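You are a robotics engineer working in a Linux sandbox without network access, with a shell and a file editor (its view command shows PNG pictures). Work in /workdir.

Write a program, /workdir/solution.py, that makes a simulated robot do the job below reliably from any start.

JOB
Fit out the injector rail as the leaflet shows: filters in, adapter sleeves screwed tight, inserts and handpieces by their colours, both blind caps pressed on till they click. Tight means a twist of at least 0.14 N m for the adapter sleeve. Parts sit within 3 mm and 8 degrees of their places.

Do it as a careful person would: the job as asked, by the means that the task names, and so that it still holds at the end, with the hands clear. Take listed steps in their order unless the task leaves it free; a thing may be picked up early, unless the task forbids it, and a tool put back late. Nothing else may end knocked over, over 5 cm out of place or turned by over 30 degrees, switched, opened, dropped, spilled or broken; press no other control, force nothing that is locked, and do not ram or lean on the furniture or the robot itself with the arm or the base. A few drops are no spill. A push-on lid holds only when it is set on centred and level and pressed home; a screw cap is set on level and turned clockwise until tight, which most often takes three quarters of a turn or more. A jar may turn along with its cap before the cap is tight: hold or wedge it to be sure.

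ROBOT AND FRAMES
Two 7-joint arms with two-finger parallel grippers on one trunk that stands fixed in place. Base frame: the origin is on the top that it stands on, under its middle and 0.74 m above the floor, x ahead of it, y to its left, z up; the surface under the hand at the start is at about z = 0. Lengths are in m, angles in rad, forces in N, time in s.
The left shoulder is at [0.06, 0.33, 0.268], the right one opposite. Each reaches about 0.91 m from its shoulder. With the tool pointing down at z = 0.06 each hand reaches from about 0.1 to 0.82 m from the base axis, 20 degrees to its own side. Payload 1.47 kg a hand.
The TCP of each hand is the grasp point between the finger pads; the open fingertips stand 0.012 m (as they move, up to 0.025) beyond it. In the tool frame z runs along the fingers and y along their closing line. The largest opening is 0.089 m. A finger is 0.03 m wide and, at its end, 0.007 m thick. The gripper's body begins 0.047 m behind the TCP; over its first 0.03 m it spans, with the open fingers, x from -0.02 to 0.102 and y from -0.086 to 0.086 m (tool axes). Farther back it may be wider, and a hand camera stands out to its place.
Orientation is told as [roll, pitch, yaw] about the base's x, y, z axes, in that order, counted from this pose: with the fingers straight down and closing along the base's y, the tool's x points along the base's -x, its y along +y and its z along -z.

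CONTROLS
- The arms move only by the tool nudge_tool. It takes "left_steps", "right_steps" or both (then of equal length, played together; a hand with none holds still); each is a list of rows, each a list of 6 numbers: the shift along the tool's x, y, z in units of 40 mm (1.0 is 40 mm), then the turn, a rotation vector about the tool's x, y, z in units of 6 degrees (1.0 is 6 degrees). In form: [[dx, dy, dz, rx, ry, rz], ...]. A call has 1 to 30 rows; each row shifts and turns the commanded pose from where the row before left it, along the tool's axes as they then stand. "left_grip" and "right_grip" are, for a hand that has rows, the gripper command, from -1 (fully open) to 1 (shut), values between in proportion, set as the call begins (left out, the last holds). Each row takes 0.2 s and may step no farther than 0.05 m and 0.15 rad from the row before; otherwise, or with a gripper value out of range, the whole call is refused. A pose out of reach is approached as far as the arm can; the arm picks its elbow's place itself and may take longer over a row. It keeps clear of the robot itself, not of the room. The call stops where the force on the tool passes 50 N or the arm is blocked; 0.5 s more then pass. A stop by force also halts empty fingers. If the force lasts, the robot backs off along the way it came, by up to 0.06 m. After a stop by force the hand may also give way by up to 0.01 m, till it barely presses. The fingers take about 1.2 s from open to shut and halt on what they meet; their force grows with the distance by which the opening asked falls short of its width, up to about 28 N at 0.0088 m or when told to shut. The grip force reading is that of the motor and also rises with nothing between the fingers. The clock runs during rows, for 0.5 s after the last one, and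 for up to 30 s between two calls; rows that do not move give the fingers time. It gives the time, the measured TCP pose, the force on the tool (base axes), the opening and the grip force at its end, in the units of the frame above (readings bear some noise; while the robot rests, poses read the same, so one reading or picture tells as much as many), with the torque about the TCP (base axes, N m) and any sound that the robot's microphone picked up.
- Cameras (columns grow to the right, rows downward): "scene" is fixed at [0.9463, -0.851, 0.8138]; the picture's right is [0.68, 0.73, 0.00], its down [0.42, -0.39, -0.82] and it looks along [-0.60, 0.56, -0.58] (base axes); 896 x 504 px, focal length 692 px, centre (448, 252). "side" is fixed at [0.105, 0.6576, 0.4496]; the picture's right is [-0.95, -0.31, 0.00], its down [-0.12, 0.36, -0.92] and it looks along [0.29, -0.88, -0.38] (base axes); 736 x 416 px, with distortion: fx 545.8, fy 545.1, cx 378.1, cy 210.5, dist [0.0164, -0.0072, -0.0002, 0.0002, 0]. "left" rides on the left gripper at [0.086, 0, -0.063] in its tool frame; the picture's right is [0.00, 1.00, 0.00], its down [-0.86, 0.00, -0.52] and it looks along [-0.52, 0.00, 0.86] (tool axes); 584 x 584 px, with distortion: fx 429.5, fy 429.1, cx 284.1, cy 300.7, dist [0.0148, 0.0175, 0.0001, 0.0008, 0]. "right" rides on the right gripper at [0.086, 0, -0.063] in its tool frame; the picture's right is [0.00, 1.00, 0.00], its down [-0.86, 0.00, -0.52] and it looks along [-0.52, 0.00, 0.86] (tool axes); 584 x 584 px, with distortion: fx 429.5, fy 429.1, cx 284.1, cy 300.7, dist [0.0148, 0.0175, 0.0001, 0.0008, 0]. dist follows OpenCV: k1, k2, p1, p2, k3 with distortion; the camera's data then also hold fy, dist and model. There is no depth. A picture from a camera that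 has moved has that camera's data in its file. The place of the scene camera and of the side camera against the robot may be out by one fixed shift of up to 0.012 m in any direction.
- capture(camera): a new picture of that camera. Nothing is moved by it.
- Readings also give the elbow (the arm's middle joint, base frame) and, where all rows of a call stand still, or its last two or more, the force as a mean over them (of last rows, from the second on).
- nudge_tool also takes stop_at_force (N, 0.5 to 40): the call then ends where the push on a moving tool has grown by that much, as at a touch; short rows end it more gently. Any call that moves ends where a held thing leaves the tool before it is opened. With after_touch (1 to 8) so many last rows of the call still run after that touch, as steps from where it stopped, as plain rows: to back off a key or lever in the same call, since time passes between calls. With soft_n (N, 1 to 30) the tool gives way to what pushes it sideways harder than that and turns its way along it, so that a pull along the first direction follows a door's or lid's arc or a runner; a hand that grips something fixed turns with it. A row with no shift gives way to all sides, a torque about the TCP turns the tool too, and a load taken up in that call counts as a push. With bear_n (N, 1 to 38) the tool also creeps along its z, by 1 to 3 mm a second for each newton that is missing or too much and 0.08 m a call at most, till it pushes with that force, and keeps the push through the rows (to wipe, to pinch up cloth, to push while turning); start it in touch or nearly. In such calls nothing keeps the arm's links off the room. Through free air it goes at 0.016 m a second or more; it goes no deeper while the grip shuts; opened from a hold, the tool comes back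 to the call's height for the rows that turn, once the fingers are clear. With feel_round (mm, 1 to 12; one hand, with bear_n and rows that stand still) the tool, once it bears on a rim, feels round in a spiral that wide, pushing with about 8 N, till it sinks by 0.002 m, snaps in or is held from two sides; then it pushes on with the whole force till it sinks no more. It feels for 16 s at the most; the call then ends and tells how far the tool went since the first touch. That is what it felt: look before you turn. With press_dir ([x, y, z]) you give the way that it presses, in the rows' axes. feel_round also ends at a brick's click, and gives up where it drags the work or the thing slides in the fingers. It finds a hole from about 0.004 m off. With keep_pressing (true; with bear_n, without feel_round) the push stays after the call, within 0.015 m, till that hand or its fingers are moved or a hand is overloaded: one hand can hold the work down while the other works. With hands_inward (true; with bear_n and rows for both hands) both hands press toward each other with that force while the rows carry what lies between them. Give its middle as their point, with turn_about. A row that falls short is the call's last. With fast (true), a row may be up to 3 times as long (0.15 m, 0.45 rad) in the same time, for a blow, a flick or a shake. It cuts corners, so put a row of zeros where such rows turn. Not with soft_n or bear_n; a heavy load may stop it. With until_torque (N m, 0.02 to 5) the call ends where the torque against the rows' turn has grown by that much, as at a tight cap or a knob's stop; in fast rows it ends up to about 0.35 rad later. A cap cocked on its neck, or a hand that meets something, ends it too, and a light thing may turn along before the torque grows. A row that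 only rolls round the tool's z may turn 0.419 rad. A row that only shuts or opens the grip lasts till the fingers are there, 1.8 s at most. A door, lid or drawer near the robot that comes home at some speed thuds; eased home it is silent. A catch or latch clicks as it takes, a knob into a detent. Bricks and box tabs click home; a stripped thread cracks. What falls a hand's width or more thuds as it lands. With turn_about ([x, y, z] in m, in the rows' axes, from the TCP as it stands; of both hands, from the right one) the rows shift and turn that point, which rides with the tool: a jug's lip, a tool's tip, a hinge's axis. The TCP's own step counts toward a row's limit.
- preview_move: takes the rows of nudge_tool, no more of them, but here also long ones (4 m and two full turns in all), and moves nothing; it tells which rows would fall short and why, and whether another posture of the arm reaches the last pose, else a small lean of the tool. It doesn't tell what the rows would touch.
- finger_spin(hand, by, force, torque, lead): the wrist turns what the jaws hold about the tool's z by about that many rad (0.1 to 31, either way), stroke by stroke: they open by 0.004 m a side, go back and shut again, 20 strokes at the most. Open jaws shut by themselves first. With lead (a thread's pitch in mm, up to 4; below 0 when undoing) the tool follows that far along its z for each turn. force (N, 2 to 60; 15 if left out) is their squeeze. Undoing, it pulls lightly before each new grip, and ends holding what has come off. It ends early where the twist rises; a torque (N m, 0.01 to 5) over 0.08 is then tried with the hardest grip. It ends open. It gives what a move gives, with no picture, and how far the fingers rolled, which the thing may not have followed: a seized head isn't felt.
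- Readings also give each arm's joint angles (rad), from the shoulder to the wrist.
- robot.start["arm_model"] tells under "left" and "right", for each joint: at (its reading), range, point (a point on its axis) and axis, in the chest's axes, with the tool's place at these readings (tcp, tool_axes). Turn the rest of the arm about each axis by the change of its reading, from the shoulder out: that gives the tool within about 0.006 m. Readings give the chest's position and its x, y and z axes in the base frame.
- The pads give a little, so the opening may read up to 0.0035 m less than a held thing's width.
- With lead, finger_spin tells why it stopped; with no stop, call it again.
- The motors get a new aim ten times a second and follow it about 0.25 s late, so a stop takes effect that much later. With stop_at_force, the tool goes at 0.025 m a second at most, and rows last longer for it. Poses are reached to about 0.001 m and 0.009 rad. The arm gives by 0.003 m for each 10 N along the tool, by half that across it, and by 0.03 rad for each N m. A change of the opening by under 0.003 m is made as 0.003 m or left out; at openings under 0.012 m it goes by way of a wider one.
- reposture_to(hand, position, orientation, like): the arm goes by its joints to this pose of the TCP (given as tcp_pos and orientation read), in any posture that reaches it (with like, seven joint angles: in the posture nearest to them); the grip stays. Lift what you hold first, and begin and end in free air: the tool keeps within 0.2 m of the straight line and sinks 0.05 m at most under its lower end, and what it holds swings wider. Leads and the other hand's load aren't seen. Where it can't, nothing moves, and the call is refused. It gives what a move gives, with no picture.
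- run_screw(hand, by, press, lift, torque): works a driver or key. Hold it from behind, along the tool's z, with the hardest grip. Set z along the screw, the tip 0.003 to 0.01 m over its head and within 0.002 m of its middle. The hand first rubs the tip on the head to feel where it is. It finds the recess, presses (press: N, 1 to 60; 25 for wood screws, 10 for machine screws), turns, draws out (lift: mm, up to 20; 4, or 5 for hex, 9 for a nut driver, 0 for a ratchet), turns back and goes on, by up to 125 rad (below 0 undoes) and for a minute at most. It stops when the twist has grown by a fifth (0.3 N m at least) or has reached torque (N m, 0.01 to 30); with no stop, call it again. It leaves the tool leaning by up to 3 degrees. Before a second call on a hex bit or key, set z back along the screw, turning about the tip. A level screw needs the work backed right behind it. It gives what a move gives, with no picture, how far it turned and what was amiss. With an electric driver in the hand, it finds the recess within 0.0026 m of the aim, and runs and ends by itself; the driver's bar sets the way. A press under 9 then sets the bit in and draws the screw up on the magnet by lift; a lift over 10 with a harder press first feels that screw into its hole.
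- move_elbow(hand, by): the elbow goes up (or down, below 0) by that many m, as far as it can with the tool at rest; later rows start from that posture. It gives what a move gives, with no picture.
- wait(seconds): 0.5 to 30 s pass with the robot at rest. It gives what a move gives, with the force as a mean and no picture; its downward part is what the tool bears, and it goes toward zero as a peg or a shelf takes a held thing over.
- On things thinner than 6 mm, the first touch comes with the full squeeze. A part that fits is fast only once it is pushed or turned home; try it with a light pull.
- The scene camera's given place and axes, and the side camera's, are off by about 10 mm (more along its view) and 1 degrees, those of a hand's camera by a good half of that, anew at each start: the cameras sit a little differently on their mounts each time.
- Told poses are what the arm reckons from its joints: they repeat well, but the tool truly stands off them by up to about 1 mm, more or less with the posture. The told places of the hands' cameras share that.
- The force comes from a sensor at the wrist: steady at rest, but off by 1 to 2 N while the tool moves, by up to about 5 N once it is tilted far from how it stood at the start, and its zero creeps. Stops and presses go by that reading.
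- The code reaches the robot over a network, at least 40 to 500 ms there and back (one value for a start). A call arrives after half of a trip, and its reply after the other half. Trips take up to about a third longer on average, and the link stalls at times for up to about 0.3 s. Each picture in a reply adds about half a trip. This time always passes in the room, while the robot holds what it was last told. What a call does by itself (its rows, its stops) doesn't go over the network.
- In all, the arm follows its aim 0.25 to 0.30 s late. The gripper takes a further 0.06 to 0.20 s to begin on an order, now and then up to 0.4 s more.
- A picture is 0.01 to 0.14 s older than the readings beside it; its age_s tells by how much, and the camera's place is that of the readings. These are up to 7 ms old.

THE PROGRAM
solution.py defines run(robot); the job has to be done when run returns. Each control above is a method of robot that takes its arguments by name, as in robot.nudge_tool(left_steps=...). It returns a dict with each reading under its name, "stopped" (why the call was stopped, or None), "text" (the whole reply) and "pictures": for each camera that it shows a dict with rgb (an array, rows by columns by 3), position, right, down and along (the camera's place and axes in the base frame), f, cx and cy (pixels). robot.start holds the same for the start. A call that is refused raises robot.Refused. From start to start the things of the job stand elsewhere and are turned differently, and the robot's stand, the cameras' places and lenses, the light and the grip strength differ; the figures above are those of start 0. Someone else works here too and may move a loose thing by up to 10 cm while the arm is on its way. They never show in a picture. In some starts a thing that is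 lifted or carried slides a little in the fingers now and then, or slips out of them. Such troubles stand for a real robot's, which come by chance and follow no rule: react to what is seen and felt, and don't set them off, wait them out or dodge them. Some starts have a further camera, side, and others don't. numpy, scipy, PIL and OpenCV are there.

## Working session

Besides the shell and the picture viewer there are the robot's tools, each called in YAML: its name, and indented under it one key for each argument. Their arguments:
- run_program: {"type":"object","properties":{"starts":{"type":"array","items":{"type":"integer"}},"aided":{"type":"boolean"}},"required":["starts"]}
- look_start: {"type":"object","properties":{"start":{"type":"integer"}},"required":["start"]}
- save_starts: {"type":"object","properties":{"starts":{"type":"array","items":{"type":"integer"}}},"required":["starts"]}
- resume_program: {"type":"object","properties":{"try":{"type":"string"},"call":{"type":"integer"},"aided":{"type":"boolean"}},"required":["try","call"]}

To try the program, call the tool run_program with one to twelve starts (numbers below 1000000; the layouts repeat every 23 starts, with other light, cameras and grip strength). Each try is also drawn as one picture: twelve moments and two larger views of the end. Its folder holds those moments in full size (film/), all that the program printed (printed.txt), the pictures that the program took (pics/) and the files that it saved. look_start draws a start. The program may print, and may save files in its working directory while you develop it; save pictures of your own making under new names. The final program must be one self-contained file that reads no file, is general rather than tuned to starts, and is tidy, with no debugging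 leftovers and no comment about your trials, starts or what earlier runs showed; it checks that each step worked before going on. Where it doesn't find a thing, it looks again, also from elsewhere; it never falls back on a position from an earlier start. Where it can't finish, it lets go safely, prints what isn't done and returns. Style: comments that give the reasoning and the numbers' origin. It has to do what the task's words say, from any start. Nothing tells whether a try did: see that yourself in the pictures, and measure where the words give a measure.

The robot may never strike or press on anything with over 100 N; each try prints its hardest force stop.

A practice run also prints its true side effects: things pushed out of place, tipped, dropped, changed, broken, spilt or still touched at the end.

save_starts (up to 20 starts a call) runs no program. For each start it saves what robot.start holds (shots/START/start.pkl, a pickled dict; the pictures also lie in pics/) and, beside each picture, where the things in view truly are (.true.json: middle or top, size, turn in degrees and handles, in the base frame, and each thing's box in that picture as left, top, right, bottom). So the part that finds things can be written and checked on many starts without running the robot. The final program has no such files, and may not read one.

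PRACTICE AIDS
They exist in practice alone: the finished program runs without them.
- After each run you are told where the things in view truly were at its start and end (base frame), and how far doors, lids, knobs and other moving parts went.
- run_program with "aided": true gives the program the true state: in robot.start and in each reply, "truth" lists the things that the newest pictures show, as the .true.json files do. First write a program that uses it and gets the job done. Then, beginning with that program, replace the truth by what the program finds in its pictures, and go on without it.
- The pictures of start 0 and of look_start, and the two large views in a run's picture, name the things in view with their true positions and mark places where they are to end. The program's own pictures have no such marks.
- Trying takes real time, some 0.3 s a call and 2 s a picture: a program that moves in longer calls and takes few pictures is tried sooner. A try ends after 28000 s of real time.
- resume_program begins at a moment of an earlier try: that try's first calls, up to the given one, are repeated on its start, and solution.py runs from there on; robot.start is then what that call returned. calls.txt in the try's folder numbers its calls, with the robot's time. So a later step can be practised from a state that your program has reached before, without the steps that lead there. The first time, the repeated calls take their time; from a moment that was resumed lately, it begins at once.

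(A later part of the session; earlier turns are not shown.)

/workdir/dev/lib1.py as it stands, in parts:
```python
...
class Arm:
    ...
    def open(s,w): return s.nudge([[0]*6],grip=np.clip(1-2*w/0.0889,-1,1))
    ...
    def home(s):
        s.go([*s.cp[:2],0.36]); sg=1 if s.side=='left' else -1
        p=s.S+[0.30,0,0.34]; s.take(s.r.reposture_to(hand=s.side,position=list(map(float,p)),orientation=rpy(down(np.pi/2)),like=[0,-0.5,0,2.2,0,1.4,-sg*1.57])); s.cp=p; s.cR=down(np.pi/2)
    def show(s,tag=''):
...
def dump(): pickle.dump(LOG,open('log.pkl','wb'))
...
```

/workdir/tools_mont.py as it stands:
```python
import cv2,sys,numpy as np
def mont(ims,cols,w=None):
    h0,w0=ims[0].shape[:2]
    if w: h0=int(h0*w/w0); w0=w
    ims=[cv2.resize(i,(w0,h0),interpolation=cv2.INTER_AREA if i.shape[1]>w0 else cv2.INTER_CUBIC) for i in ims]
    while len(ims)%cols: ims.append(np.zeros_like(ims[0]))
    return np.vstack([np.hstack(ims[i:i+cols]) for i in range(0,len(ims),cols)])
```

View /workdir/tmp/m0.png

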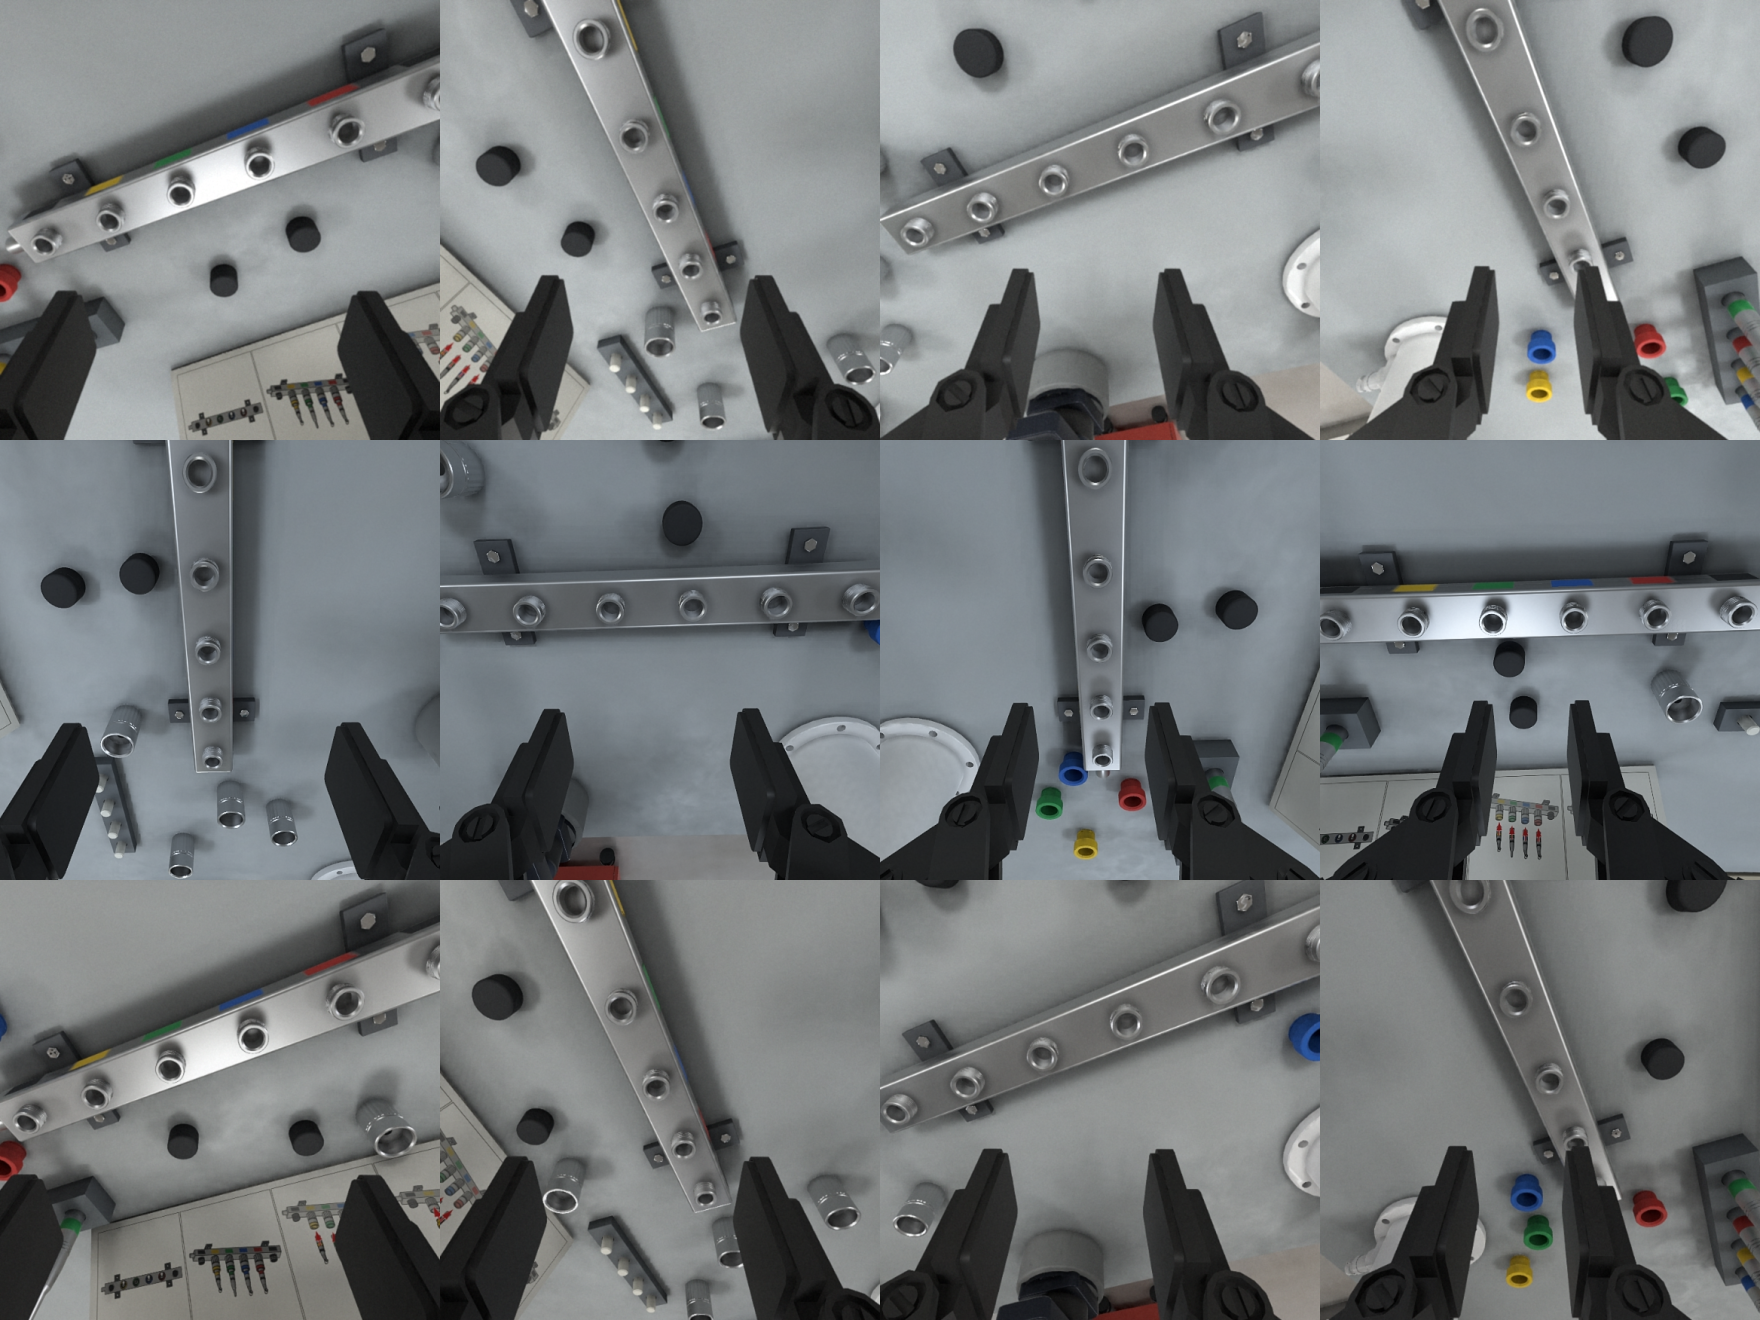

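```bash
cd /workdir && cat > dev/v1.py <<'E'
import sys; sys.path.insert(0,'/workdir')
import cv2, pickle, numpy as np
from scipy import ndimage
from scipy.optimize import least_squares
from scipy.spatial.transform import Rotation
from tools_mont import mont
np.set_printoptions(precision=4, suppress=True, linewidth=170)
def load(p): return pickle.load(open(p,'rb'))
def frame(shift=(0,0,0), turn=(0,0,0)):
    m=np.eye(4); m[:3,:3]=cv2.Rodrigues(np.array(turn,float))[0]; m[:3,3]=shift; return m
def apply(m,p): return np.asarray(p)@m[:3,:3].T+m[:3,3]
inv=np.linalg.inv
A_=np.radians(31.16)
CAM=frame([0.086,0,-0.063]); CAM[:3,:3]=np.c_[[0,1,0],[-np.cos(A_),0,-np.sin(A_)],[-np.sin(A_),0,np.cos(A_)]]
def tip(w): return 0.012+np.sqrt(0.055**2-(w/2-0.009)**2)-0.04204
class View:
    def __init__(s,pic,w,mount=np.eye(4)):
        s.K=np.array([[pic['f'],0,pic['cx']],[0,pic.get('fy',pic['f']),pic['cy']],[0,0,1]]); s.w=w
        h,wd=pic['rgb'].shape[:2]
        mx,my=cv2.initUndistortRectifyMap(s.K,np.array(pic.get('dist',np.zeros(5)),float),None,s.K,(wd,h),cv2.CV_32FC1)
        rgb=cv2.remap(pic['rgb'].astype(np.float32),mx,my,cv2.INTER_CUBIC,borderMode=cv2.BORDER_REPLICATE)
        s.rgb=np.clip(rgb,1,None)/np.median(rgb[:380].reshape(-1,3),axis=0); s.grey=s.rgb.mean(2)
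        s.told=frame(pic['position']); s.told[:3,:3]=Rotation.from_matrix(np.c_[pic['right'],pic['down'],pic['along']]).as_matrix()
        s.aim(mount)
    def aim(s,mount):
        s.pose=s.told@mount; s.pos=s.pose[:3,3]; s.from_base=inv(s.pose); s.from_tool=inv(CAM@mount)
    def pixels(s,c): 
        u=c@s.K.T; return u[...,:2]/u[...,2:]
    def project(s,X): return s.pixels(apply(s.from_base,X))
    def on_plane(s,uv,z):
        r=np.c_[uv,np.ones(len(uv))]@inv(s.K).T@s.pose[:3,:3].T
        return s.pos+r*((z-s.pos[2])/r[:,2])[:,None]
    def above(s,img,z,res,centre,half):
        n=int(2*half/res)+1; o=np.array(centre[:2])-half
        H=s.K@s.from_base[:3]@np.array([[res,0,o[0]],[0,res,o[1]],[0,0,z],[0,0,1]])
        return cv2.warpPerspective(img,H,(n,n),flags=cv2.INTER_LINEAR|cv2.WARP_INVERSE_MAP,borderMode=cv2.BORDER_REPLICATE),o
    def rings(s,z,r0,r1,centre,half,least=0.25,res=0.0005,eps=0.03):
        g,o=s.above(s.grey,z,res,centre,half)
        px=(s.pos[2]-z)/s.K[0,0]/res
        g=cv2.GaussianBlur(g,(0,0),0.5*px)
        d=(cv2.Sobel(g,-1,1,0)+1j*cv2.Sobel(g,-1,0,1))*px/8
        f=d*d/(abs(d)**2+eps**2)
        n=int(r1/res)+2; yy,xx=np.mgrid[-n:n+1,-n:n+1]*res; rr=np.hypot(xx,yy)
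        w=np.clip((rr-r0)/res+.5,0,1)*np.clip((r1-rr)/res+.5,0,1); k=(w/w.sum()*np.exp(2j*np.arctan2(yy,xx))).astype(np.complex64)
        resp=cv2.filter2D(f.real.copy(),-1,k.real.copy())+cv2.filter2D(f.imag.copy(),-1,k.imag.copy())
        peaks=np.argwhere((resp>=cv2.dilate(resp,np.ones((n,n))))&(resp>least)); out=[]
        for i,j in peaks:
            if min(i,j)<3 or max(i,j)>=len(resp)-3: continue
            p=np.clip(resp[i-3:i+4,j-3:j+4]-0.85*resp[i,j],0,None); c=np.array(ndimage.center_of_mass(p))-3
            X=np.r_[o+res*np.array([j+c[1],i+c[0]]),z]; u=s.project(X)
            if (u>12).all() and (u<572).all(): out.append((float(resp[i,j]),X))
        return sorted(out,key=lambda a:-a[0])
    def edges(s,u,n,reach,img=None):
        img=s.rgb if img is None else img
        st=np.arange(-reach-2,reach+2.01,0.5); t=np.c_[n[:,1],-n[:,0]]
        P=(u[:,None]+st[None,:,None]*n[:,None]).astype(np.float32)
        prof=sum(cv2.remap(img,*np.moveaxis(P+(k*t[:,None]).astype(np.float32),-1,0).copy(),cv2.INTER_LINEAR,borderMode=cv2.BORDER_REPLICATE) for k in(-1.5,0,1.5))/3
        g=2*ndimage.gaussian_filter1d(np.atleast_3d(prof),1.4,axis=1,order=1); g=np.sqrt((g**2).mean(2))
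        peak=g[:,4:-4]*((g[:,4:-4]>=g[:,3:-5])&(g[:,4:-4]>=g[:,5:-3]))
        k=np.argmax(peak*np.exp(-0.5*(st[4:-4]/reach)**2),axis=1); i=np.arange(len(u))
        a,b,c=g[i,k+3],g[i,k+4],g[i,k+5]; off=st[k+4]+0.5*np.clip(0.5*(a-c)/(a-2*b+c-1e-9),-1,1)
        return off, peak[i,k]*((u>4).all(1)&(u<579).all(1))
    def show(s,pts=(),scale=1,col=(0,0,255),im=None):
        if im is None: im=cv2.resize(np.clip(s.rgb[...,::-1]*150,0,255).astype(np.uint8),None,fx=scale,fy=scale,interpolation=cv2.INTER_CUBIC)
        for p in pts:
            if np.all(np.abs(p)<2000): cv2.circle(im,(int((p[0]+.5)*scale*16-8),int((p[1]+.5)*scale*16-8)),12,col,-1,cv2.LINE_AA,4)
        return im
def ports(x): return apply(frame([x[0],x[1],0],[0,0,x[2]]),[[0,0.06*(2.5-k),0.046] for k in range(6)])
def calib_points(views,rail,r0=0.006,r1=0.0098,z=0.045):
    obs=[]
    for v in views:
        for k,p in enumerate(ports(rail)):
            u=v.project(p)
            if (u<20).any() or (u>564).any() or u[1]>350: continue
            c=v.rings(z,r0,r1,p,0.026,0.2)
            if c: obs.append((v,k,v.project(c[0][1]),c[0][0]))
    def res(x):
        m=frame(x[:3],x[3:6]); P=ports(x[6:]); P[:,2]=z
        return np.concatenate([(v.pixels(apply(inv(v.told@m),P[k]))-u)/0.5 for v,k,u,_ in obs]+[x[:3]/0.005,x[3:6]/0.01])
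    r=least_squares(res,np.r_[np.zeros(6),rail],loss='soft_l1',x_scale=1e-3)
    return r.x,r.fun[:-6].reshape(-1,2)*0.5,obs
E
cat > dev/t1.py <<'E'
from v1 import *
out={}
for s in (1,2,3,5,7,10,13,15,19,22):
    L=load(f'/workdir/runs/009_start{s}/log.pkl')
    for side in ('left','right'):
        V=[View(l['pic'],l['w']) for l in L if l['name']=='calib' and l['side']==side]
        rail=[0.265,-0.139,0] if s!=22 else [0.212,0.145,-np.pi/4]
        x,r,obs=calib_points(V,rail)
        out[s,side]=x
        print(s,side,np.round(x*1000,1),len(obs),'res',np.round(np.percentile(np.hypot(*r.T),[50,90,100]),2),'score',np.round(np.percentile([o[3] for o in obs],[0,50]),2))
pickle.dump(out,open('/workdir/tmp/cal0.pkl','wb'))
E
cd dev && time python3 t1.py
```

```text
1 left [  -0.3    1.    -4.2   -6.9   -1.4   -0.8  264.7 -139.6   -0.2] 16 res [0.49 0.72 1.11] score [0.49 0.56]
1 right [   0.9    5.5   -0.3    6.7    8.3    4.4  264.7 -140.2   -0.2] 14 res [0.51 1.43 1.94] score [0.41 0.59]
2 left [  -1.8    1.1    3.9   -3.2    0.4    1.4  264.6 -139.7   11.3] 16 res [0.44 0.65 0.67] score [0.45 0.56]
2 right [  -2.6    0.2   -4.9    7.8    4.5    3.6  266.1 -138.3   11. ] 14 res [0.47 0.93 1.32] score [0.47 0.6 ]
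3 left [   2.8    3.9   14.     6.2    0.1    0.4  265.1 -139.8   -8. ] 16 res [0.67 1.78 3.83] score [0.23 0.55]
3 right [   1.1    3.4  -17.6    0.7   -1.4   -0.6  265.  -139.     4.8] 14 res [0.46 0.93 1.25] score [0.47 0.59]
5 left [  -3.1   -0.2    2.5    5.1    3.2    3.1  265.2 -140.     7.5] 16 res [0.38 0.75 1.05] score [0.46 0.57]
5 right [   3.1    1.2   10.3   -2.9    2.3   -0.1  265.2 -139.4    5.8] 12 res [0.42 0.69 1.02] score [0.48 0.54]
7 left [  -1.2   -1.1   -7.1    5.2    0.4    0.5  264.4 -140.    -2.3] 16 res [0.29 0.64 0.66] score [0.47 0.55]
7 right [  -1.2   -1.7   -5.9    4.8   -2.8   -1.4  263.9 -140.    -6. ] 14 res [0.65 1.02 1.23] score [0.46 0.58]
10 left [   3.3    0.    -3.3   -1.8    5.6    2.4  264.1 -139.1   -1.6] 16 res [0.4  0.83 0.98] score [0.52 0.58]
10 right [  -3.7   -1.4    0.2    5.5    1.7    2.6  264.5 -139.1   -2.2] 14 res [0.48 0.68 0.76] score [0.45 0.6 ]
13 left [   5.3    2.5    8.1  -10.8    2.5   -0.2  264.9 -139.9   -2.1] 16 res [0.54 1.   1.75] score [0.27 0.56]
13 right [   1.3   -1.3   19.8    2.    10.9    4.6  265.1 -140.    -0.9] 12 res [0.53 1.18 1.56] score [0.42 0.51]
15 left [   4.6    2.3    6.2   -2.5   10.5    3.6  264.  -140.2   -5.9] 16 res [0.25 0.81 1.48] score [0.42 0.54]
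15 right [   3.3    5.3    1.8    2.4   -2.    -3.   264.2 -139.4    3.4] 14 res [0.44 0.87 1.02] score [0.37 0.57]
19 left [   5.3    3.1    1.3   -7.6   -5.9   -4.4  264.8 -140.   -10. ] 16 res [0.36 0.77 1.65] score [0.43 0.6 ]
19 right [   2.1    7.     2.2    2.9    1.    -0.   264.  -140.5    6.7] 13 res [0.44 0.8  1.11] score [0.36 0.59]
22 left [   0.8   -2.7   -2.5    2.5    4.     2.2  229.9  137.8 -791.6] 16 res [0.33 0.55 1.06] score [0.38 0.58]
22 right [ -19.3   -4.8   -4.    18.2   51.1   12.   222.5  140.7 -805.4] 12 res [ 8.55 15.84 63.03] score [0.21 0.49]
real	0m3.120s
user	0m3.349s
sys	0m0.206s
```

```bash
cd /workdir/dev && cat > t2.py <<'E'
from v1 import *
from scipy.sparse import lil_matrix
cal=load('/workdir/tmp/cal0.pkl'); keys=[k for k in cal if k!=(22,'right')]
P=dict(a=0.0163,t=0.0067,tip=0.0091,e=-0.0015,b=0.0145,c=0.0107,d=0.0113,t2=0.0126,y0=0.,dw=0.,rz=0.,rx=0.,b2=0.0145,kw=0.)
names=list(P); p0=np.array(list(P.values()))
def seg(a,b,n,m):
    t=np.linspace(m,1-m,n)[:,None]; return a+(b-a)*t,np.tile((b-a)/np.linalg.norm(b-a),(n,1))
def model(x,w):
    p=dict(zip(names,x)); z=p['tip']-0.012+tip(w); h=w/2+p['dw']+p['kw']*(w-0.05)/0.04; out=[]
    for s in (-1,1):
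        L=[((p['a'],h+0.002,z),(p['a'],h+p['t'],z),5,0.2),((p['a'],h+p['t'],z),(p['a'],h+p['t'],z-0.014),10,0.1)]
        L+=[((p['b'],h,z-p['e']),(-p['b'],h,z-p['e']),16,0.12),((-p['b2'],h,z-p['e']),(-p['b2'],h,z-0.03),14,0.12)]
        if w<0.05: L+=[((p['c'],h+0.009,z-p['d']),(p['c'],h+p['t2'],z-p['d']),3,0.25),((p['c'],h+p['t2'],z-p['d']),(p['c'],h+p['t2'],z-p['d']-0.018),8,0.1)]
        for A,B,n,m in L:
            X,T=seg(np.array(A)*[1,s,1],np.array(B)*[1,s,1],n,m); out.append((X+[0,p['y0'],0],T))
    Rm=frame(turn=[p['rx'],0,p['rz']])[:3,:3]
    return np.vstack([o[0] for o in out])@Rm.T,np.vstack([o[1] for o in out])
D={}
for k in keys:
    L=[l for l in load(f'/workdir/runs/009_start{k[0]}/log.pkl') if l['side']==k[1]]; x=cal[k]
    V=[View(l['pic'],l['w'],frame(x[:3],x[3:6])) for l in L if l['name']=='calib']; S=[View(l['pic'],l['w'],frame(x[:3],x[3:6])) for l in L if l['name']=='survey']
    obs=[]
    for v in V+S[:4]:
        for j,p in enumerate(ports(x[6:])):
            u=v.project(p)
            if (u<25).any() or (u>559).any() or u[1]>350: continue
            c=v.rings(0.045,0.006,0.0098,p,0.016,0.35)
            if c: obs.append((inv(v.told),v.K,j,v.project(c[0][1]),0.5 if v in V else 0.8))
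    D[k]=dict(V=V,obs=[np.array(a) for a in zip(*obs)],x=np.r_[x,0])
def portres(d,x):
    T,K,j,u,sg=d['obs']; Pp=ports(x[6:9])[j]; Pp[:,2]=0.045+x[9]
    c=apply(inv(frame(x[:3],x[3:6])),np.einsum('nij,nj->ni',T[:,:3,:3],Pp)+T[:,:3,3]); c=c@K[0].T
    return np.r_[((c[:,:2]/c[:,2:]-u)/sg[:,None]).ravel(),x[9]/0.0006]
def fingres(d,x,M):
    m=inv(CAM@frame(x[:3],x[3:6]))
    return np.concatenate([((v.pixels(apply(m,X))-q)*n).sum(1)[ok]/0.8 for v,X,(q,n,ok) in zip(d['V'],M,d['m'])])
for k,d in D.items():
    d['x']=least_squares(lambda x:portres(d,x),d['x'],loss='soft_l1',x_scale=1e-3).x; d['x0']=d['x'].copy()
p=p0.copy()
for it,reach in enumerate((8,5,3,2,2,2)):
    for d in D.values():
        d['m']=[]
        for v in d['V']:
            v.aim(frame(d['x'][:3],d['x'][3:6])); X,T=model(p,v.w); u=v.pixels(apply(v.from_tool,X)); t=v.pixels(apply(v.from_tool,X+1e-4*T))-u; t/=np.linalg.norm(t,axis=1)[:,None]; n=np.c_[-t[:,1],t[:,0]]
            off,st=v.edges(u,n,reach); d['m'].append((u+off[:,None]*n,n,st>0.1))
    for _ in range(3):
        H=np.eye(len(p))*1e5; g=(p-p0)*1e5; back=[]
        for d in D.values():
            Ms=[[model(p+1e-6*e,v.w)[0] for v in d['V']] for e in np.vstack([np.zeros(len(p)),np.eye(len(p))])]
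            f=lambda x,M:np.r_[portres(d,x),fingres(d,x,M)]; r=f(d['x'],Ms[0]); w=1/(1+(r/0.8)**2)**0.5
            A=np.array([(f(d['x']+1e-6*e,Ms[0])-r)/1e-6 for e in np.eye(10)]).T*w[:,None]; B=np.array([(f(d['x'],M)-r)/1e-6 for M in Ms[1:]]).T*w[:,None]; r=r*w
            Ai=inv(A.T@A); H+=B.T@B-B.T@A@Ai@A.T@B; g+=B.T@r-B.T@A@Ai@A.T@r; back.append((Ai@A.T@r,Ai@A.T@B))
        dp=-np.linalg.solve(H,g); p+=dp
        for d,(a,b) in zip(D.values(),back): d['x']=d['x']-a-b@dp
    print({k:round(v*1000,2) for k,v in zip(names,p.tolist())})
for k,d in D.items():
    M=[model(p,v.w)[0] for v in d['V']]; xf=least_squares(lambda x:fingres(d,x,M),d['x'][:6],loss='cauchy',f_scale=0.5,x_scale=1e-3).x
    err=lambda a:np.round(1e3*np.r_[apply(CAM@frame(a[:3],a[3:6])@inv(CAM@frame(d['x'][:3],d['x'][3:6])),[0,0,0.07])-[0,0,0.07]],1)
    print(k,np.round(d['x']*1e3,1),'port',np.round(np.median(abs(portres(d,d['x'])))*.5,2),'fing',np.round(np.median(abs(fingres(d,d['x'],M)))*.8,2),'railonly',err(d['x0']),'fingonly',err(xf))
pickle.dump(({k:d['x'] for k,d in D.items()},p),open('/workdir/tmp/cal1.pkl','wb'))
d=D[13,'right']; cv2.imwrite('/workdir/tmp/m0.png',mont([v.show(v.pixels(apply(v.from_tool,model(p,v.w)[0])),2)[700:] for v in d['V']],2,900))
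E
time python3 t2.py
```

```text
{'a': 15.67, 't': 6.93, 'tip': 10.05, 'e': -1.2, 'b': 13.48, 'c': 7.87, 'd': 9.28, 't2': 13.83, 'y0': 0.43, 'dw': 0.15, 'rz': 0.44, 'rx': 1.03, 'b2': 15.0, 'kw': 0.1}
{'a': 15.6, 't': 6.95, 'tip': 10.09, 'e': -1.17, 'b': 14.26, 'c': 7.78, 'd': 9.24, 't2': 13.85, 'y0': 0.47, 'dw': 0.16, 'rz': 0.73, 'rx': 0.93, 'b2': 15.07, 'kw': 0.12}
{'a': 15.61, 't': 6.95, 'tip': 10.08, 'e': -1.17, 'b': 14.49, 'c': 7.79, 'd': 9.24, 't2': 13.85, 'y0': 0.49, 'dw': 0.16, 'rz': 0.81, 'rx': 0.98, 'b2': 15.06, 'kw': 0.12}
{'a': 15.61, 't': 6.95, 'tip': 10.07, 'e': -1.18, 'b': 14.43, 'c': 7.8, 'd': 9.24, 't2': 13.85, 'y0': 0.5, 'dw': 0.16, 'rz': 0.85, 'rx': 0.98, 'b2': 15.06, 'kw': 0.11}
{'a': 15.61, 't': 6.95, 'tip': 10.07, 'e': -1.18, 'b': 14.41, 'c': 7.8, 'd': 9.24, 't2': 13.85, 'y0': 0.5, 'dw': 0.16, 'rz': 0.86, 'rx': 0.99, 'b2': 15.06, 'kw': 0.11}
{'a': 15.61, 't': 6.95, 'tip': 10.07, 'e': -1.18, 'b': 14.4, 'c': 7.8, 'd': 9.24, 't2': 13.85, 'y0': 0.51, 'dw': 0.16, 'rz': 0.87, 'rx': 0.99, 'b2': 15.06, 'kw': 0.11}
(1, 'left') [   0.4    0.6   -5.3  -11.3   -5.3    1.2  264.7 -139.6   -3.6    1.1] port 0.3 fing 0.1 railonly [-0.   0.5  0.9] fingonly [ 0.3 -0.1 -0. ]
(1, 'right') [   2.3    3.6   -0.3   -1.9    4.6    3.1  264.7 -140.1    0.7    0.1] port 0.31 fing 0.09 railonly [-0.1 -1.1  0.4] fingonly [ 0.1  0.  -0. ]
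(2, 'left') [  -0.7    0.4    3.5   -7.    -6.5    9.9  264.6 -139.8    1.1    0.2] port 0.17 fing 0.1 railonly [-0.   0.1  0.1] fingonly [ 0. -0. -0.]
(2, 'right') [  -0.6    0.1   -6.5    3.    -5.    17.1  266.2 -138.4   -3.2    2. ] port 0.15 fing 0.18 railonly [ 0.4 -0.3  1.8] fingonly [-0.1  0.2  0. ]
(3, 'left') [   2.3    3.2   14.1    3.     2.9   -8.5  265.1 -140.     0.1    0.3] port 0.11 fing 0.13 railonly [ 0.2  0.3 -0.1] fingonly [-0.1 -0.  -0. ]
(3, 'right') [   2.6    2.9  -14.1   -0.9   -6.7    4.   265.1 -139.    -1.4    0.4] port 0.5 fing 0.12 railonly [ 2.3 -0.6 -3.4] fingonly [-0.5  0.   0. ]
(5, 'left') [  -1.9    0.2    2.2    6.2   -3.3    8.   265.1 -140.     0.     0.3] port 0.23 fing 0.16 railonly [-0.1  0.3  0.3] fingonly [-0. -0. -0.]
(5, 'right') [   4.9    0.9    9.6   -4.4   -3.2    1.8  265.3 -139.5    2.2   -0.1] port 0.29 fing 0.18 railonly [-0.4 -1.   0.6] fingonly [ 0.2  0.1 -0. ]
(7, 'left') [   0.    -0.3   -7.4    7.4   -4.7   -4.4  264.3 -140.     1.4    0.5] port 0.29 fing 0.19 railonly [-0.   0.3  0.2] fingonly [ 0.7 -0.1  0. ]
(7, 'right') [   0.6   -2.7   -6.3   -0.3   -8.2   -5.6  264.  -139.9   -2.6    0.2] port 0.31 fing 0.18 railonly [ 0.2 -0.8  0.3] fingonly [0.6 0.  0. ]
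(10, 'left') [   4.1   -0.    -2.8   -1.3    2.2   -1.   264.  -139.1    1.6   -0.2] port 0.28 fing 0.27 railonly [-0.   0.4 -0.5] fingonly [-0.3  0.1  0. ]
(10, 'right') [  -2.8   -1.9   -0.7    1.    -0.8    1.9  264.6 -139.    -2.3    0.8] port 0.25 fing 0.3 railonly [ 0.2 -0.7  1. ] fingonly [-0.1  0.1 -0. ]
(13, 'left') [   5.     2.2    8.1  -12.8    3.6   -2.5  264.9 -139.9   -0.1    0.4] port 0.19 fing 0.17 railonly [0.1 0.3 0.1] fingonly [-0.  -0.1 -0. ]
(13, 'right') [   4.     0.4   20.    10.6    1.3    3.6  265.  -140.1   -2.4    0.3] port 0.22 fing 0.2 railonly [-0.1 -1.   0.8] fingonly [0.2 0.  0. ]
(15, 'left') [   5.     2.     6.3   -2.9    8.8   -2.6  263.9 -140.3    0.5   -0.1] port 0.22 fing 0.12 railonly [-0.2  0.4 -0.2] fingonly [ 0.2 -0.1 -0. ]
(15, 'right') [   5.     4.1    1.4   -3.6   -7.4   -2.2  264.2 -139.4    0.3    0.1] port 0.2 fing 0.1 railonly [-0.2 -1.   0.6] fingonly [ 0.2  0.1 -0. ]
(19, 'left') [   4.5    2.8    1.    -9.9   -1.1  -13.5  264.7 -139.9   -0.1    0.5] port 0.27 fing 0.11 railonly [0.1 0.5 0.3] fingonly [-0.1 -0.  -0. ]
(19, 'right') [   3.2    6.4    2.4    0.1   -4.1    8.1  264.  -140.6   -3.9    0.2] port 0.23 fing 0.13 railonly [ 0.2 -0.9 -0.1] fingonly [ 0.2  0.  -0. ]
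(22, 'left') [   0.    -3.4   -3.1   -1.6    7.4   -0.8  229.9  137.8 -786.5    0.2] port 0.14 fing 0.12 railonly [0.  0.2 0.1] fingonly [-0.1 -0.1 -0. ]
real	0m9.494s
user	0m9.704s
sys	0m0.606s
```

View /workdir/tmp/m0.png

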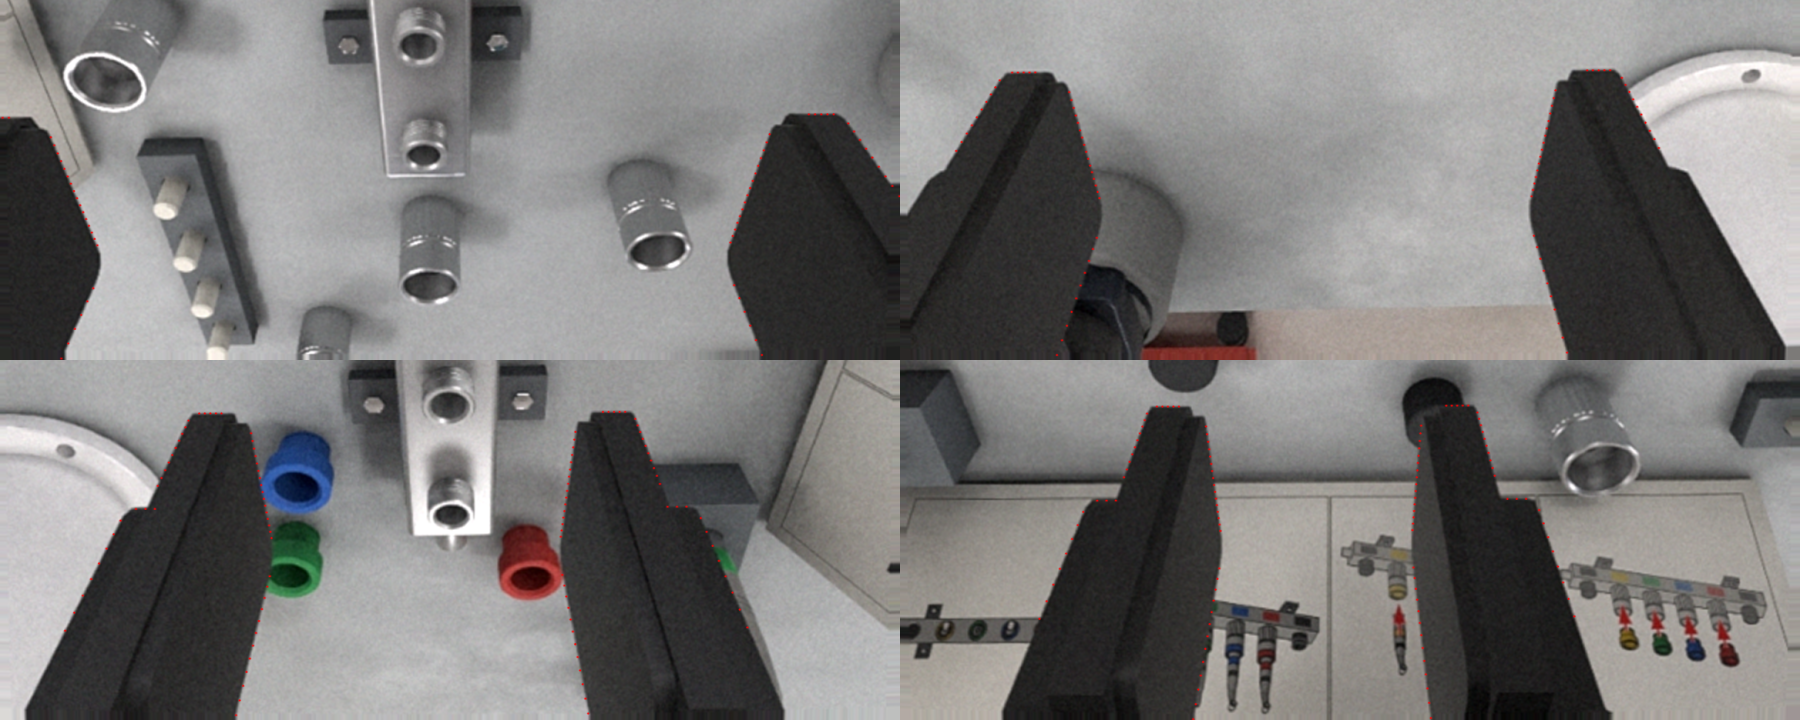

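```bash
cd /workdir/dev && cat > t3.py <<'E'
from v1 import *
for s in (1,2,3,5,7,10,13,15,19,22):
    L=load(f'/workdir/runs/009_start{s}/log.pkl')
    for side in ('left','right'):
        E=[]
        for l in L:
            if l['side']!=side: continue
            p=l['pic']; t=frame(p['position']); t[:3,:3]=Rotation.from_matrix(np.c_[p['right'],p['down'],p['along']]).as_matrix(); T=frame(l['p']); T[:3,:3]=l['R']
            e=inv(T)@t; E.append(np.r_[e[:3,3],Rotation.from_matrix(e[:3,:3]@CAM[:3,:3].T).as_rotvec()]*1e3)
        print(s,side,np.round(np.mean(E,0),1),np.round(np.std(E,0),1))
E
python3 t3.py
```

```text
1 left [ 86.   -0.7 -62.9   0.4   1.1  -1. ] [0.2 0.2 0.1 0.9 0.8 1. ]
1 right [ 86.3   0.4 -63.3  -0.4  -0.   -0.2] [0.2 0.2 0.2 0.9 1.5 0.5]
2 left [ 86.1  -0.5 -62.8   0.4   1.   -0.1] [0.1 0.2 0.2 0.7 0.6 0.8]
2 right [ 86.3   0.3 -63.3   0.4  -0.3   0.1] [0.2 0.3 0.2 1.  0.9 0.5]
3 left [ 85.9  -0.6 -62.9   1.5   0.   -0.1] [0.2 0.2 0.2 1.5 1.9 0.9]
3 right [ 83.7   0.3 -58.9  -0.1  -0.2   0. ] [0.2 0.2 0.3 2.5 1.1 0.8]
5 left [ 86.   -0.5 -62.9   0.1   0.8   0.1] [0.2 0.3 0.2 1.  1.1 1.7]
5 right [ 86.2   0.4 -63.3  -0.3   0.3   0.7] [0.3 0.2 0.2 0.8 2.2 0.8]
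7 left [ 85.9  -0.6 -62.9  -0.8   0.7   0.9] [0.2 0.2 0.2 1.6 1.5 1. ]
7 right [ 86.2   0.4 -63.2  -0.9   0.3   1.3] [0.2 0.1 0.2 1.6 2.6 0.8]
10 left [ 86.   -0.6 -62.8  -0.5  -0.   -0.3] [0.2 0.2 0.1 1.3 0.7 0.8]
10 right [ 86.3   0.4 -63.3  -0.5   0.7   0.5] [0.2 0.1 0.2 0.8 1.7 0.5]
13 left [ 86.   -0.6 -63.    0.4   1.6   1.3] [0.2 0.3 0.3 0.9 2.  1.9]
13 right [ 86.4   0.4 -63.4  -0.4   0.4   1.4] [0.4 0.2 0.3 1.4 1.3 0.9]
15 left [ 86.   -0.6 -63.   -0.    0.5  -0. ] [0.2 0.2 0.3 1.  0.7 1.4]
15 right [ 86.4   0.4 -63.3  -0.5   0.4   0.8] [0.1 0.1 0.2 1.1 1.3 1.1]
19 left [ 86.   -0.6 -62.9   0.3   1.6   1.4] [0.2 0.2 0.3 0.9 1.8 1.3]
19 right [ 86.5   0.5 -63.1  -0.4   0.2   2.4] [0.3 0.2 0.2 1.4 1.5 0.7]
22 left [ 86.   -0.5 -62.8   0.6   0.2   0.7] [0.1 0.3 0.3 1.7 1.9 1. ]
22 right [ 85.6   0.4 -62.1  -0.5  -0.3   0.5] [0.3 0.2 0.3 1.5 1.6 1.1]
```

```bash
cd /workdir/dev && cat >> v1.py <<'E'
def views_of(L,side,names=None,mount=np.eye(4)):
    """Views whose told pose is re-based on the nominal camera-in-tool."""
    L=[l for l in L if l['side']==side]; rot=lambda p:Rotation.from_matrix(np.c_[p['right'],p['down'],p['along']]).as_matrix()@CAM[:3,:3].T
    off=np.median([rot(l['pic']).T@(l['pic']['position']-l['p']) for l in L],0); out=[]
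    for l in L:
        if names and l['name'] not in names: continue
        v=View(l['pic'],l['w']); v.told[:3,3]+=rot(l['pic'])@(CAM[:3,3]-off); v.aim(mount); v.l=l; out.append(v)
    return out
E
python3 - <<'E'
s=open('t2.py').read()
s=s.replace("V=[View(l['pic'],l['w'],frame(x[:3],x[3:6])) for l in L if l['name']=='calib']; S=[View(l['pic'],l['w'],frame(x[:3],x[3:6])) for l in L if l['name']=='survey']","V=views_of(L,k[1],['calib'],frame(x[:3],x[3:6])); S=views_of(L,k[1],['survey'],frame(x[:3],x[3:6]))")
s=s.replace("H=np.eye(len(p))*1e5; g=(p-p0)*1e5","W=np.array([1e13 if n in('y0','rz','rx','kw') else 1e5 for n in names]); H=np.diag(W); g=(p-p0)*W")
s=s.replace("a=0.0163,t=0.0067,tip=0.0091,e=-0.0015,b=0.0145,c=0.0107,d=0.0113,t2=0.0126","a=0.0156,t=0.00695,tip=0.0101,e=-0.0012,b=0.0145,c=0.0078,d=0.0092,t2=0.01385")
open('t2.py','w').write(s)
E
python3 t2.py | tail -20
```

```text
{'a': 16.0, 't': 6.9, 'tip': 9.48, 'e': -1.2, 'b': 14.5, 'c': 8.24, 'd': 9.23, 't2': 13.76, 'y0': 0.0, 'dw': 0.04, 'rz': 0.0, 'rx': -0.0, 'b2': 14.52, 'kw': 0.0}
(1, 'left') [  -0.     0.7   -5.4  -10.9   -5.5    1.2  264.7 -139.6   -3.3    1.5] port 0.29 fing 0.09 railonly [-0.   0.4  1.3] fingonly [ 0.4  0.  -0. ]
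(1, 'right') [   1.4    3.8   -0.5   -1.     8.2    2.6  264.7 -140.2    1.1    0.4] port 0.22 fing 0.08 railonly [ 0.1 -0.4  0.4] fingonly [ 0.1 -0.  -0. ]
(2, 'left') [  -1.1    0.5    3.3   -6.3   -6.7    9.9  264.6 -139.8    0.9    0.6] port 0.19 fing 0.1 railonly [0.  0.  0.5] fingonly [0.1 0.  0. ]
(2, 'right') [  -1.6    0.3   -6.6    4.    -0.5   16.6  266.1 -138.3   -1.7    1.8] port 0.22 fing 0.15 railonly [0.5 0.3 1.7] fingonly [-0.1  0.   0. ]
(3, 'left') [   1.8    3.2   13.9    2.2    2.8   -8.6  265.1 -139.8    0.5    0.5] port 0.2 fing 0.13 railonly [0.  0.2 0.2] fingonly [0.1 0.  0. ]
(3, 'right') [   1.8    2.3  -14.    -6.9   -4.2    3.7  265.  -139.    -0.7    0.9] port 0.2 fing 0.1 railonly [0.3 0.  0.8] fingonly [-0. -0.  0.]
(5, 'left') [  -2.5    0.4    2.     6.7   -3.     7.9  265.1 -140.    -0.4    0.8] port 0.23 fing 0.16 railonly [-0.1  0.3  0.8] fingonly [ 0.1 -0.  -0. ]
(5, 'right') [   3.9    1.     9.3   -4.     0.7    1.3  265.2 -139.5    2.     0.3] port 0.2 fing 0.17 railonly [-0.3 -0.3  0.7] fingonly [ 0.3 -0.   0. ]
(7, 'left') [  -0.4   -0.2   -7.5    7.7   -5.5   -4.4  264.3 -140.     0.5    0.6] port 0.28 fing 0.22 railonly [-0.   0.2  0.3] fingonly [ 0.8 -0.   0. ]
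(7, 'right') [  -0.4   -2.5   -6.4    0.2   -4.4   -6.2  263.7 -140.    -3.     0.4] port 0.28 fing 0.18 railonly [ 0.4 -0.2  0.3] fingonly [ 0.7 -0.1  0. ]
(10, 'left') [   3.6    0.1   -2.9   -1.     2.3   -1.2  263.9 -139.1    1.9   -0.1] port 0.22 fing 0.29 railonly [ 0.1  0.3 -0.2] fingonly [-0.3  0.1  0. ]
(10, 'right') [  -3.7   -1.7   -0.8    2.1    3.5    1.7  264.5 -139.1   -1.4    1. ] port 0.19 fing 0.3 railonly [ 0.4 -0.1  0.9] fingonly [-0.1 -0.  -0. ]
(13, 'left') [   4.6    2.4    7.9  -12.1    2.4   -2.4  264.9 -139.9   -0.7    0.6] port 0.19 fing 0.15 railonly [0.2 0.1 0.3] fingonly [ 0.  0. -0.]
(13, 'right') [   3.1    0.6   19.7   11.7    4.4    3.2  264.9 -140.1   -1.8    0.7] port 0.17 fing 0.19 railonly [ 0.2 -0.3  0.9] fingonly [ 0.2 -0.   0. ]
(15, 'left') [   4.5    2.2    6.1   -2.4    9.1   -2.8  263.9 -140.2    0.     0.1] port 0.2 fing 0.11 railonly [-0.   0.3 -0.1] fingonly [ 0.3 -0.   0. ]
(15, 'right') [   4.1    4.3    1.2   -2.1   -3.7   -2.6  264.1 -139.4    0.7    0.5] port 0.16 fing 0.12 railonly [ 0.1 -0.2  0.6] fingonly [ 0.1 -0.   0. ]
(19, 'left') [   4.1    2.9    0.8   -9.2   -2.1  -13.5  264.7 -139.9   -0.2    0.8] port 0.22 fing 0.12 railonly [0.2 0.3 0.7] fingonly [-0.   0.1  0. ]
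(19, 'right') [   2.2    6.7    2.2    2.3    0.3    7.7  263.8 -140.4   -2.5    0. ] port 0.22 fing 0.14 railonly [ 0.5 -0.2 -0.1] fingonly [ 0.1 -0.1  0. ]
(22, 'left') [  -0.4   -3.3   -3.2   -1.     6.7   -0.9  230.   137.8 -787.2    0.5] port 0.14 fing 0.11 railonly [0.1 0.  0.4] fingonly [-0.1  0.  -0. ]
```

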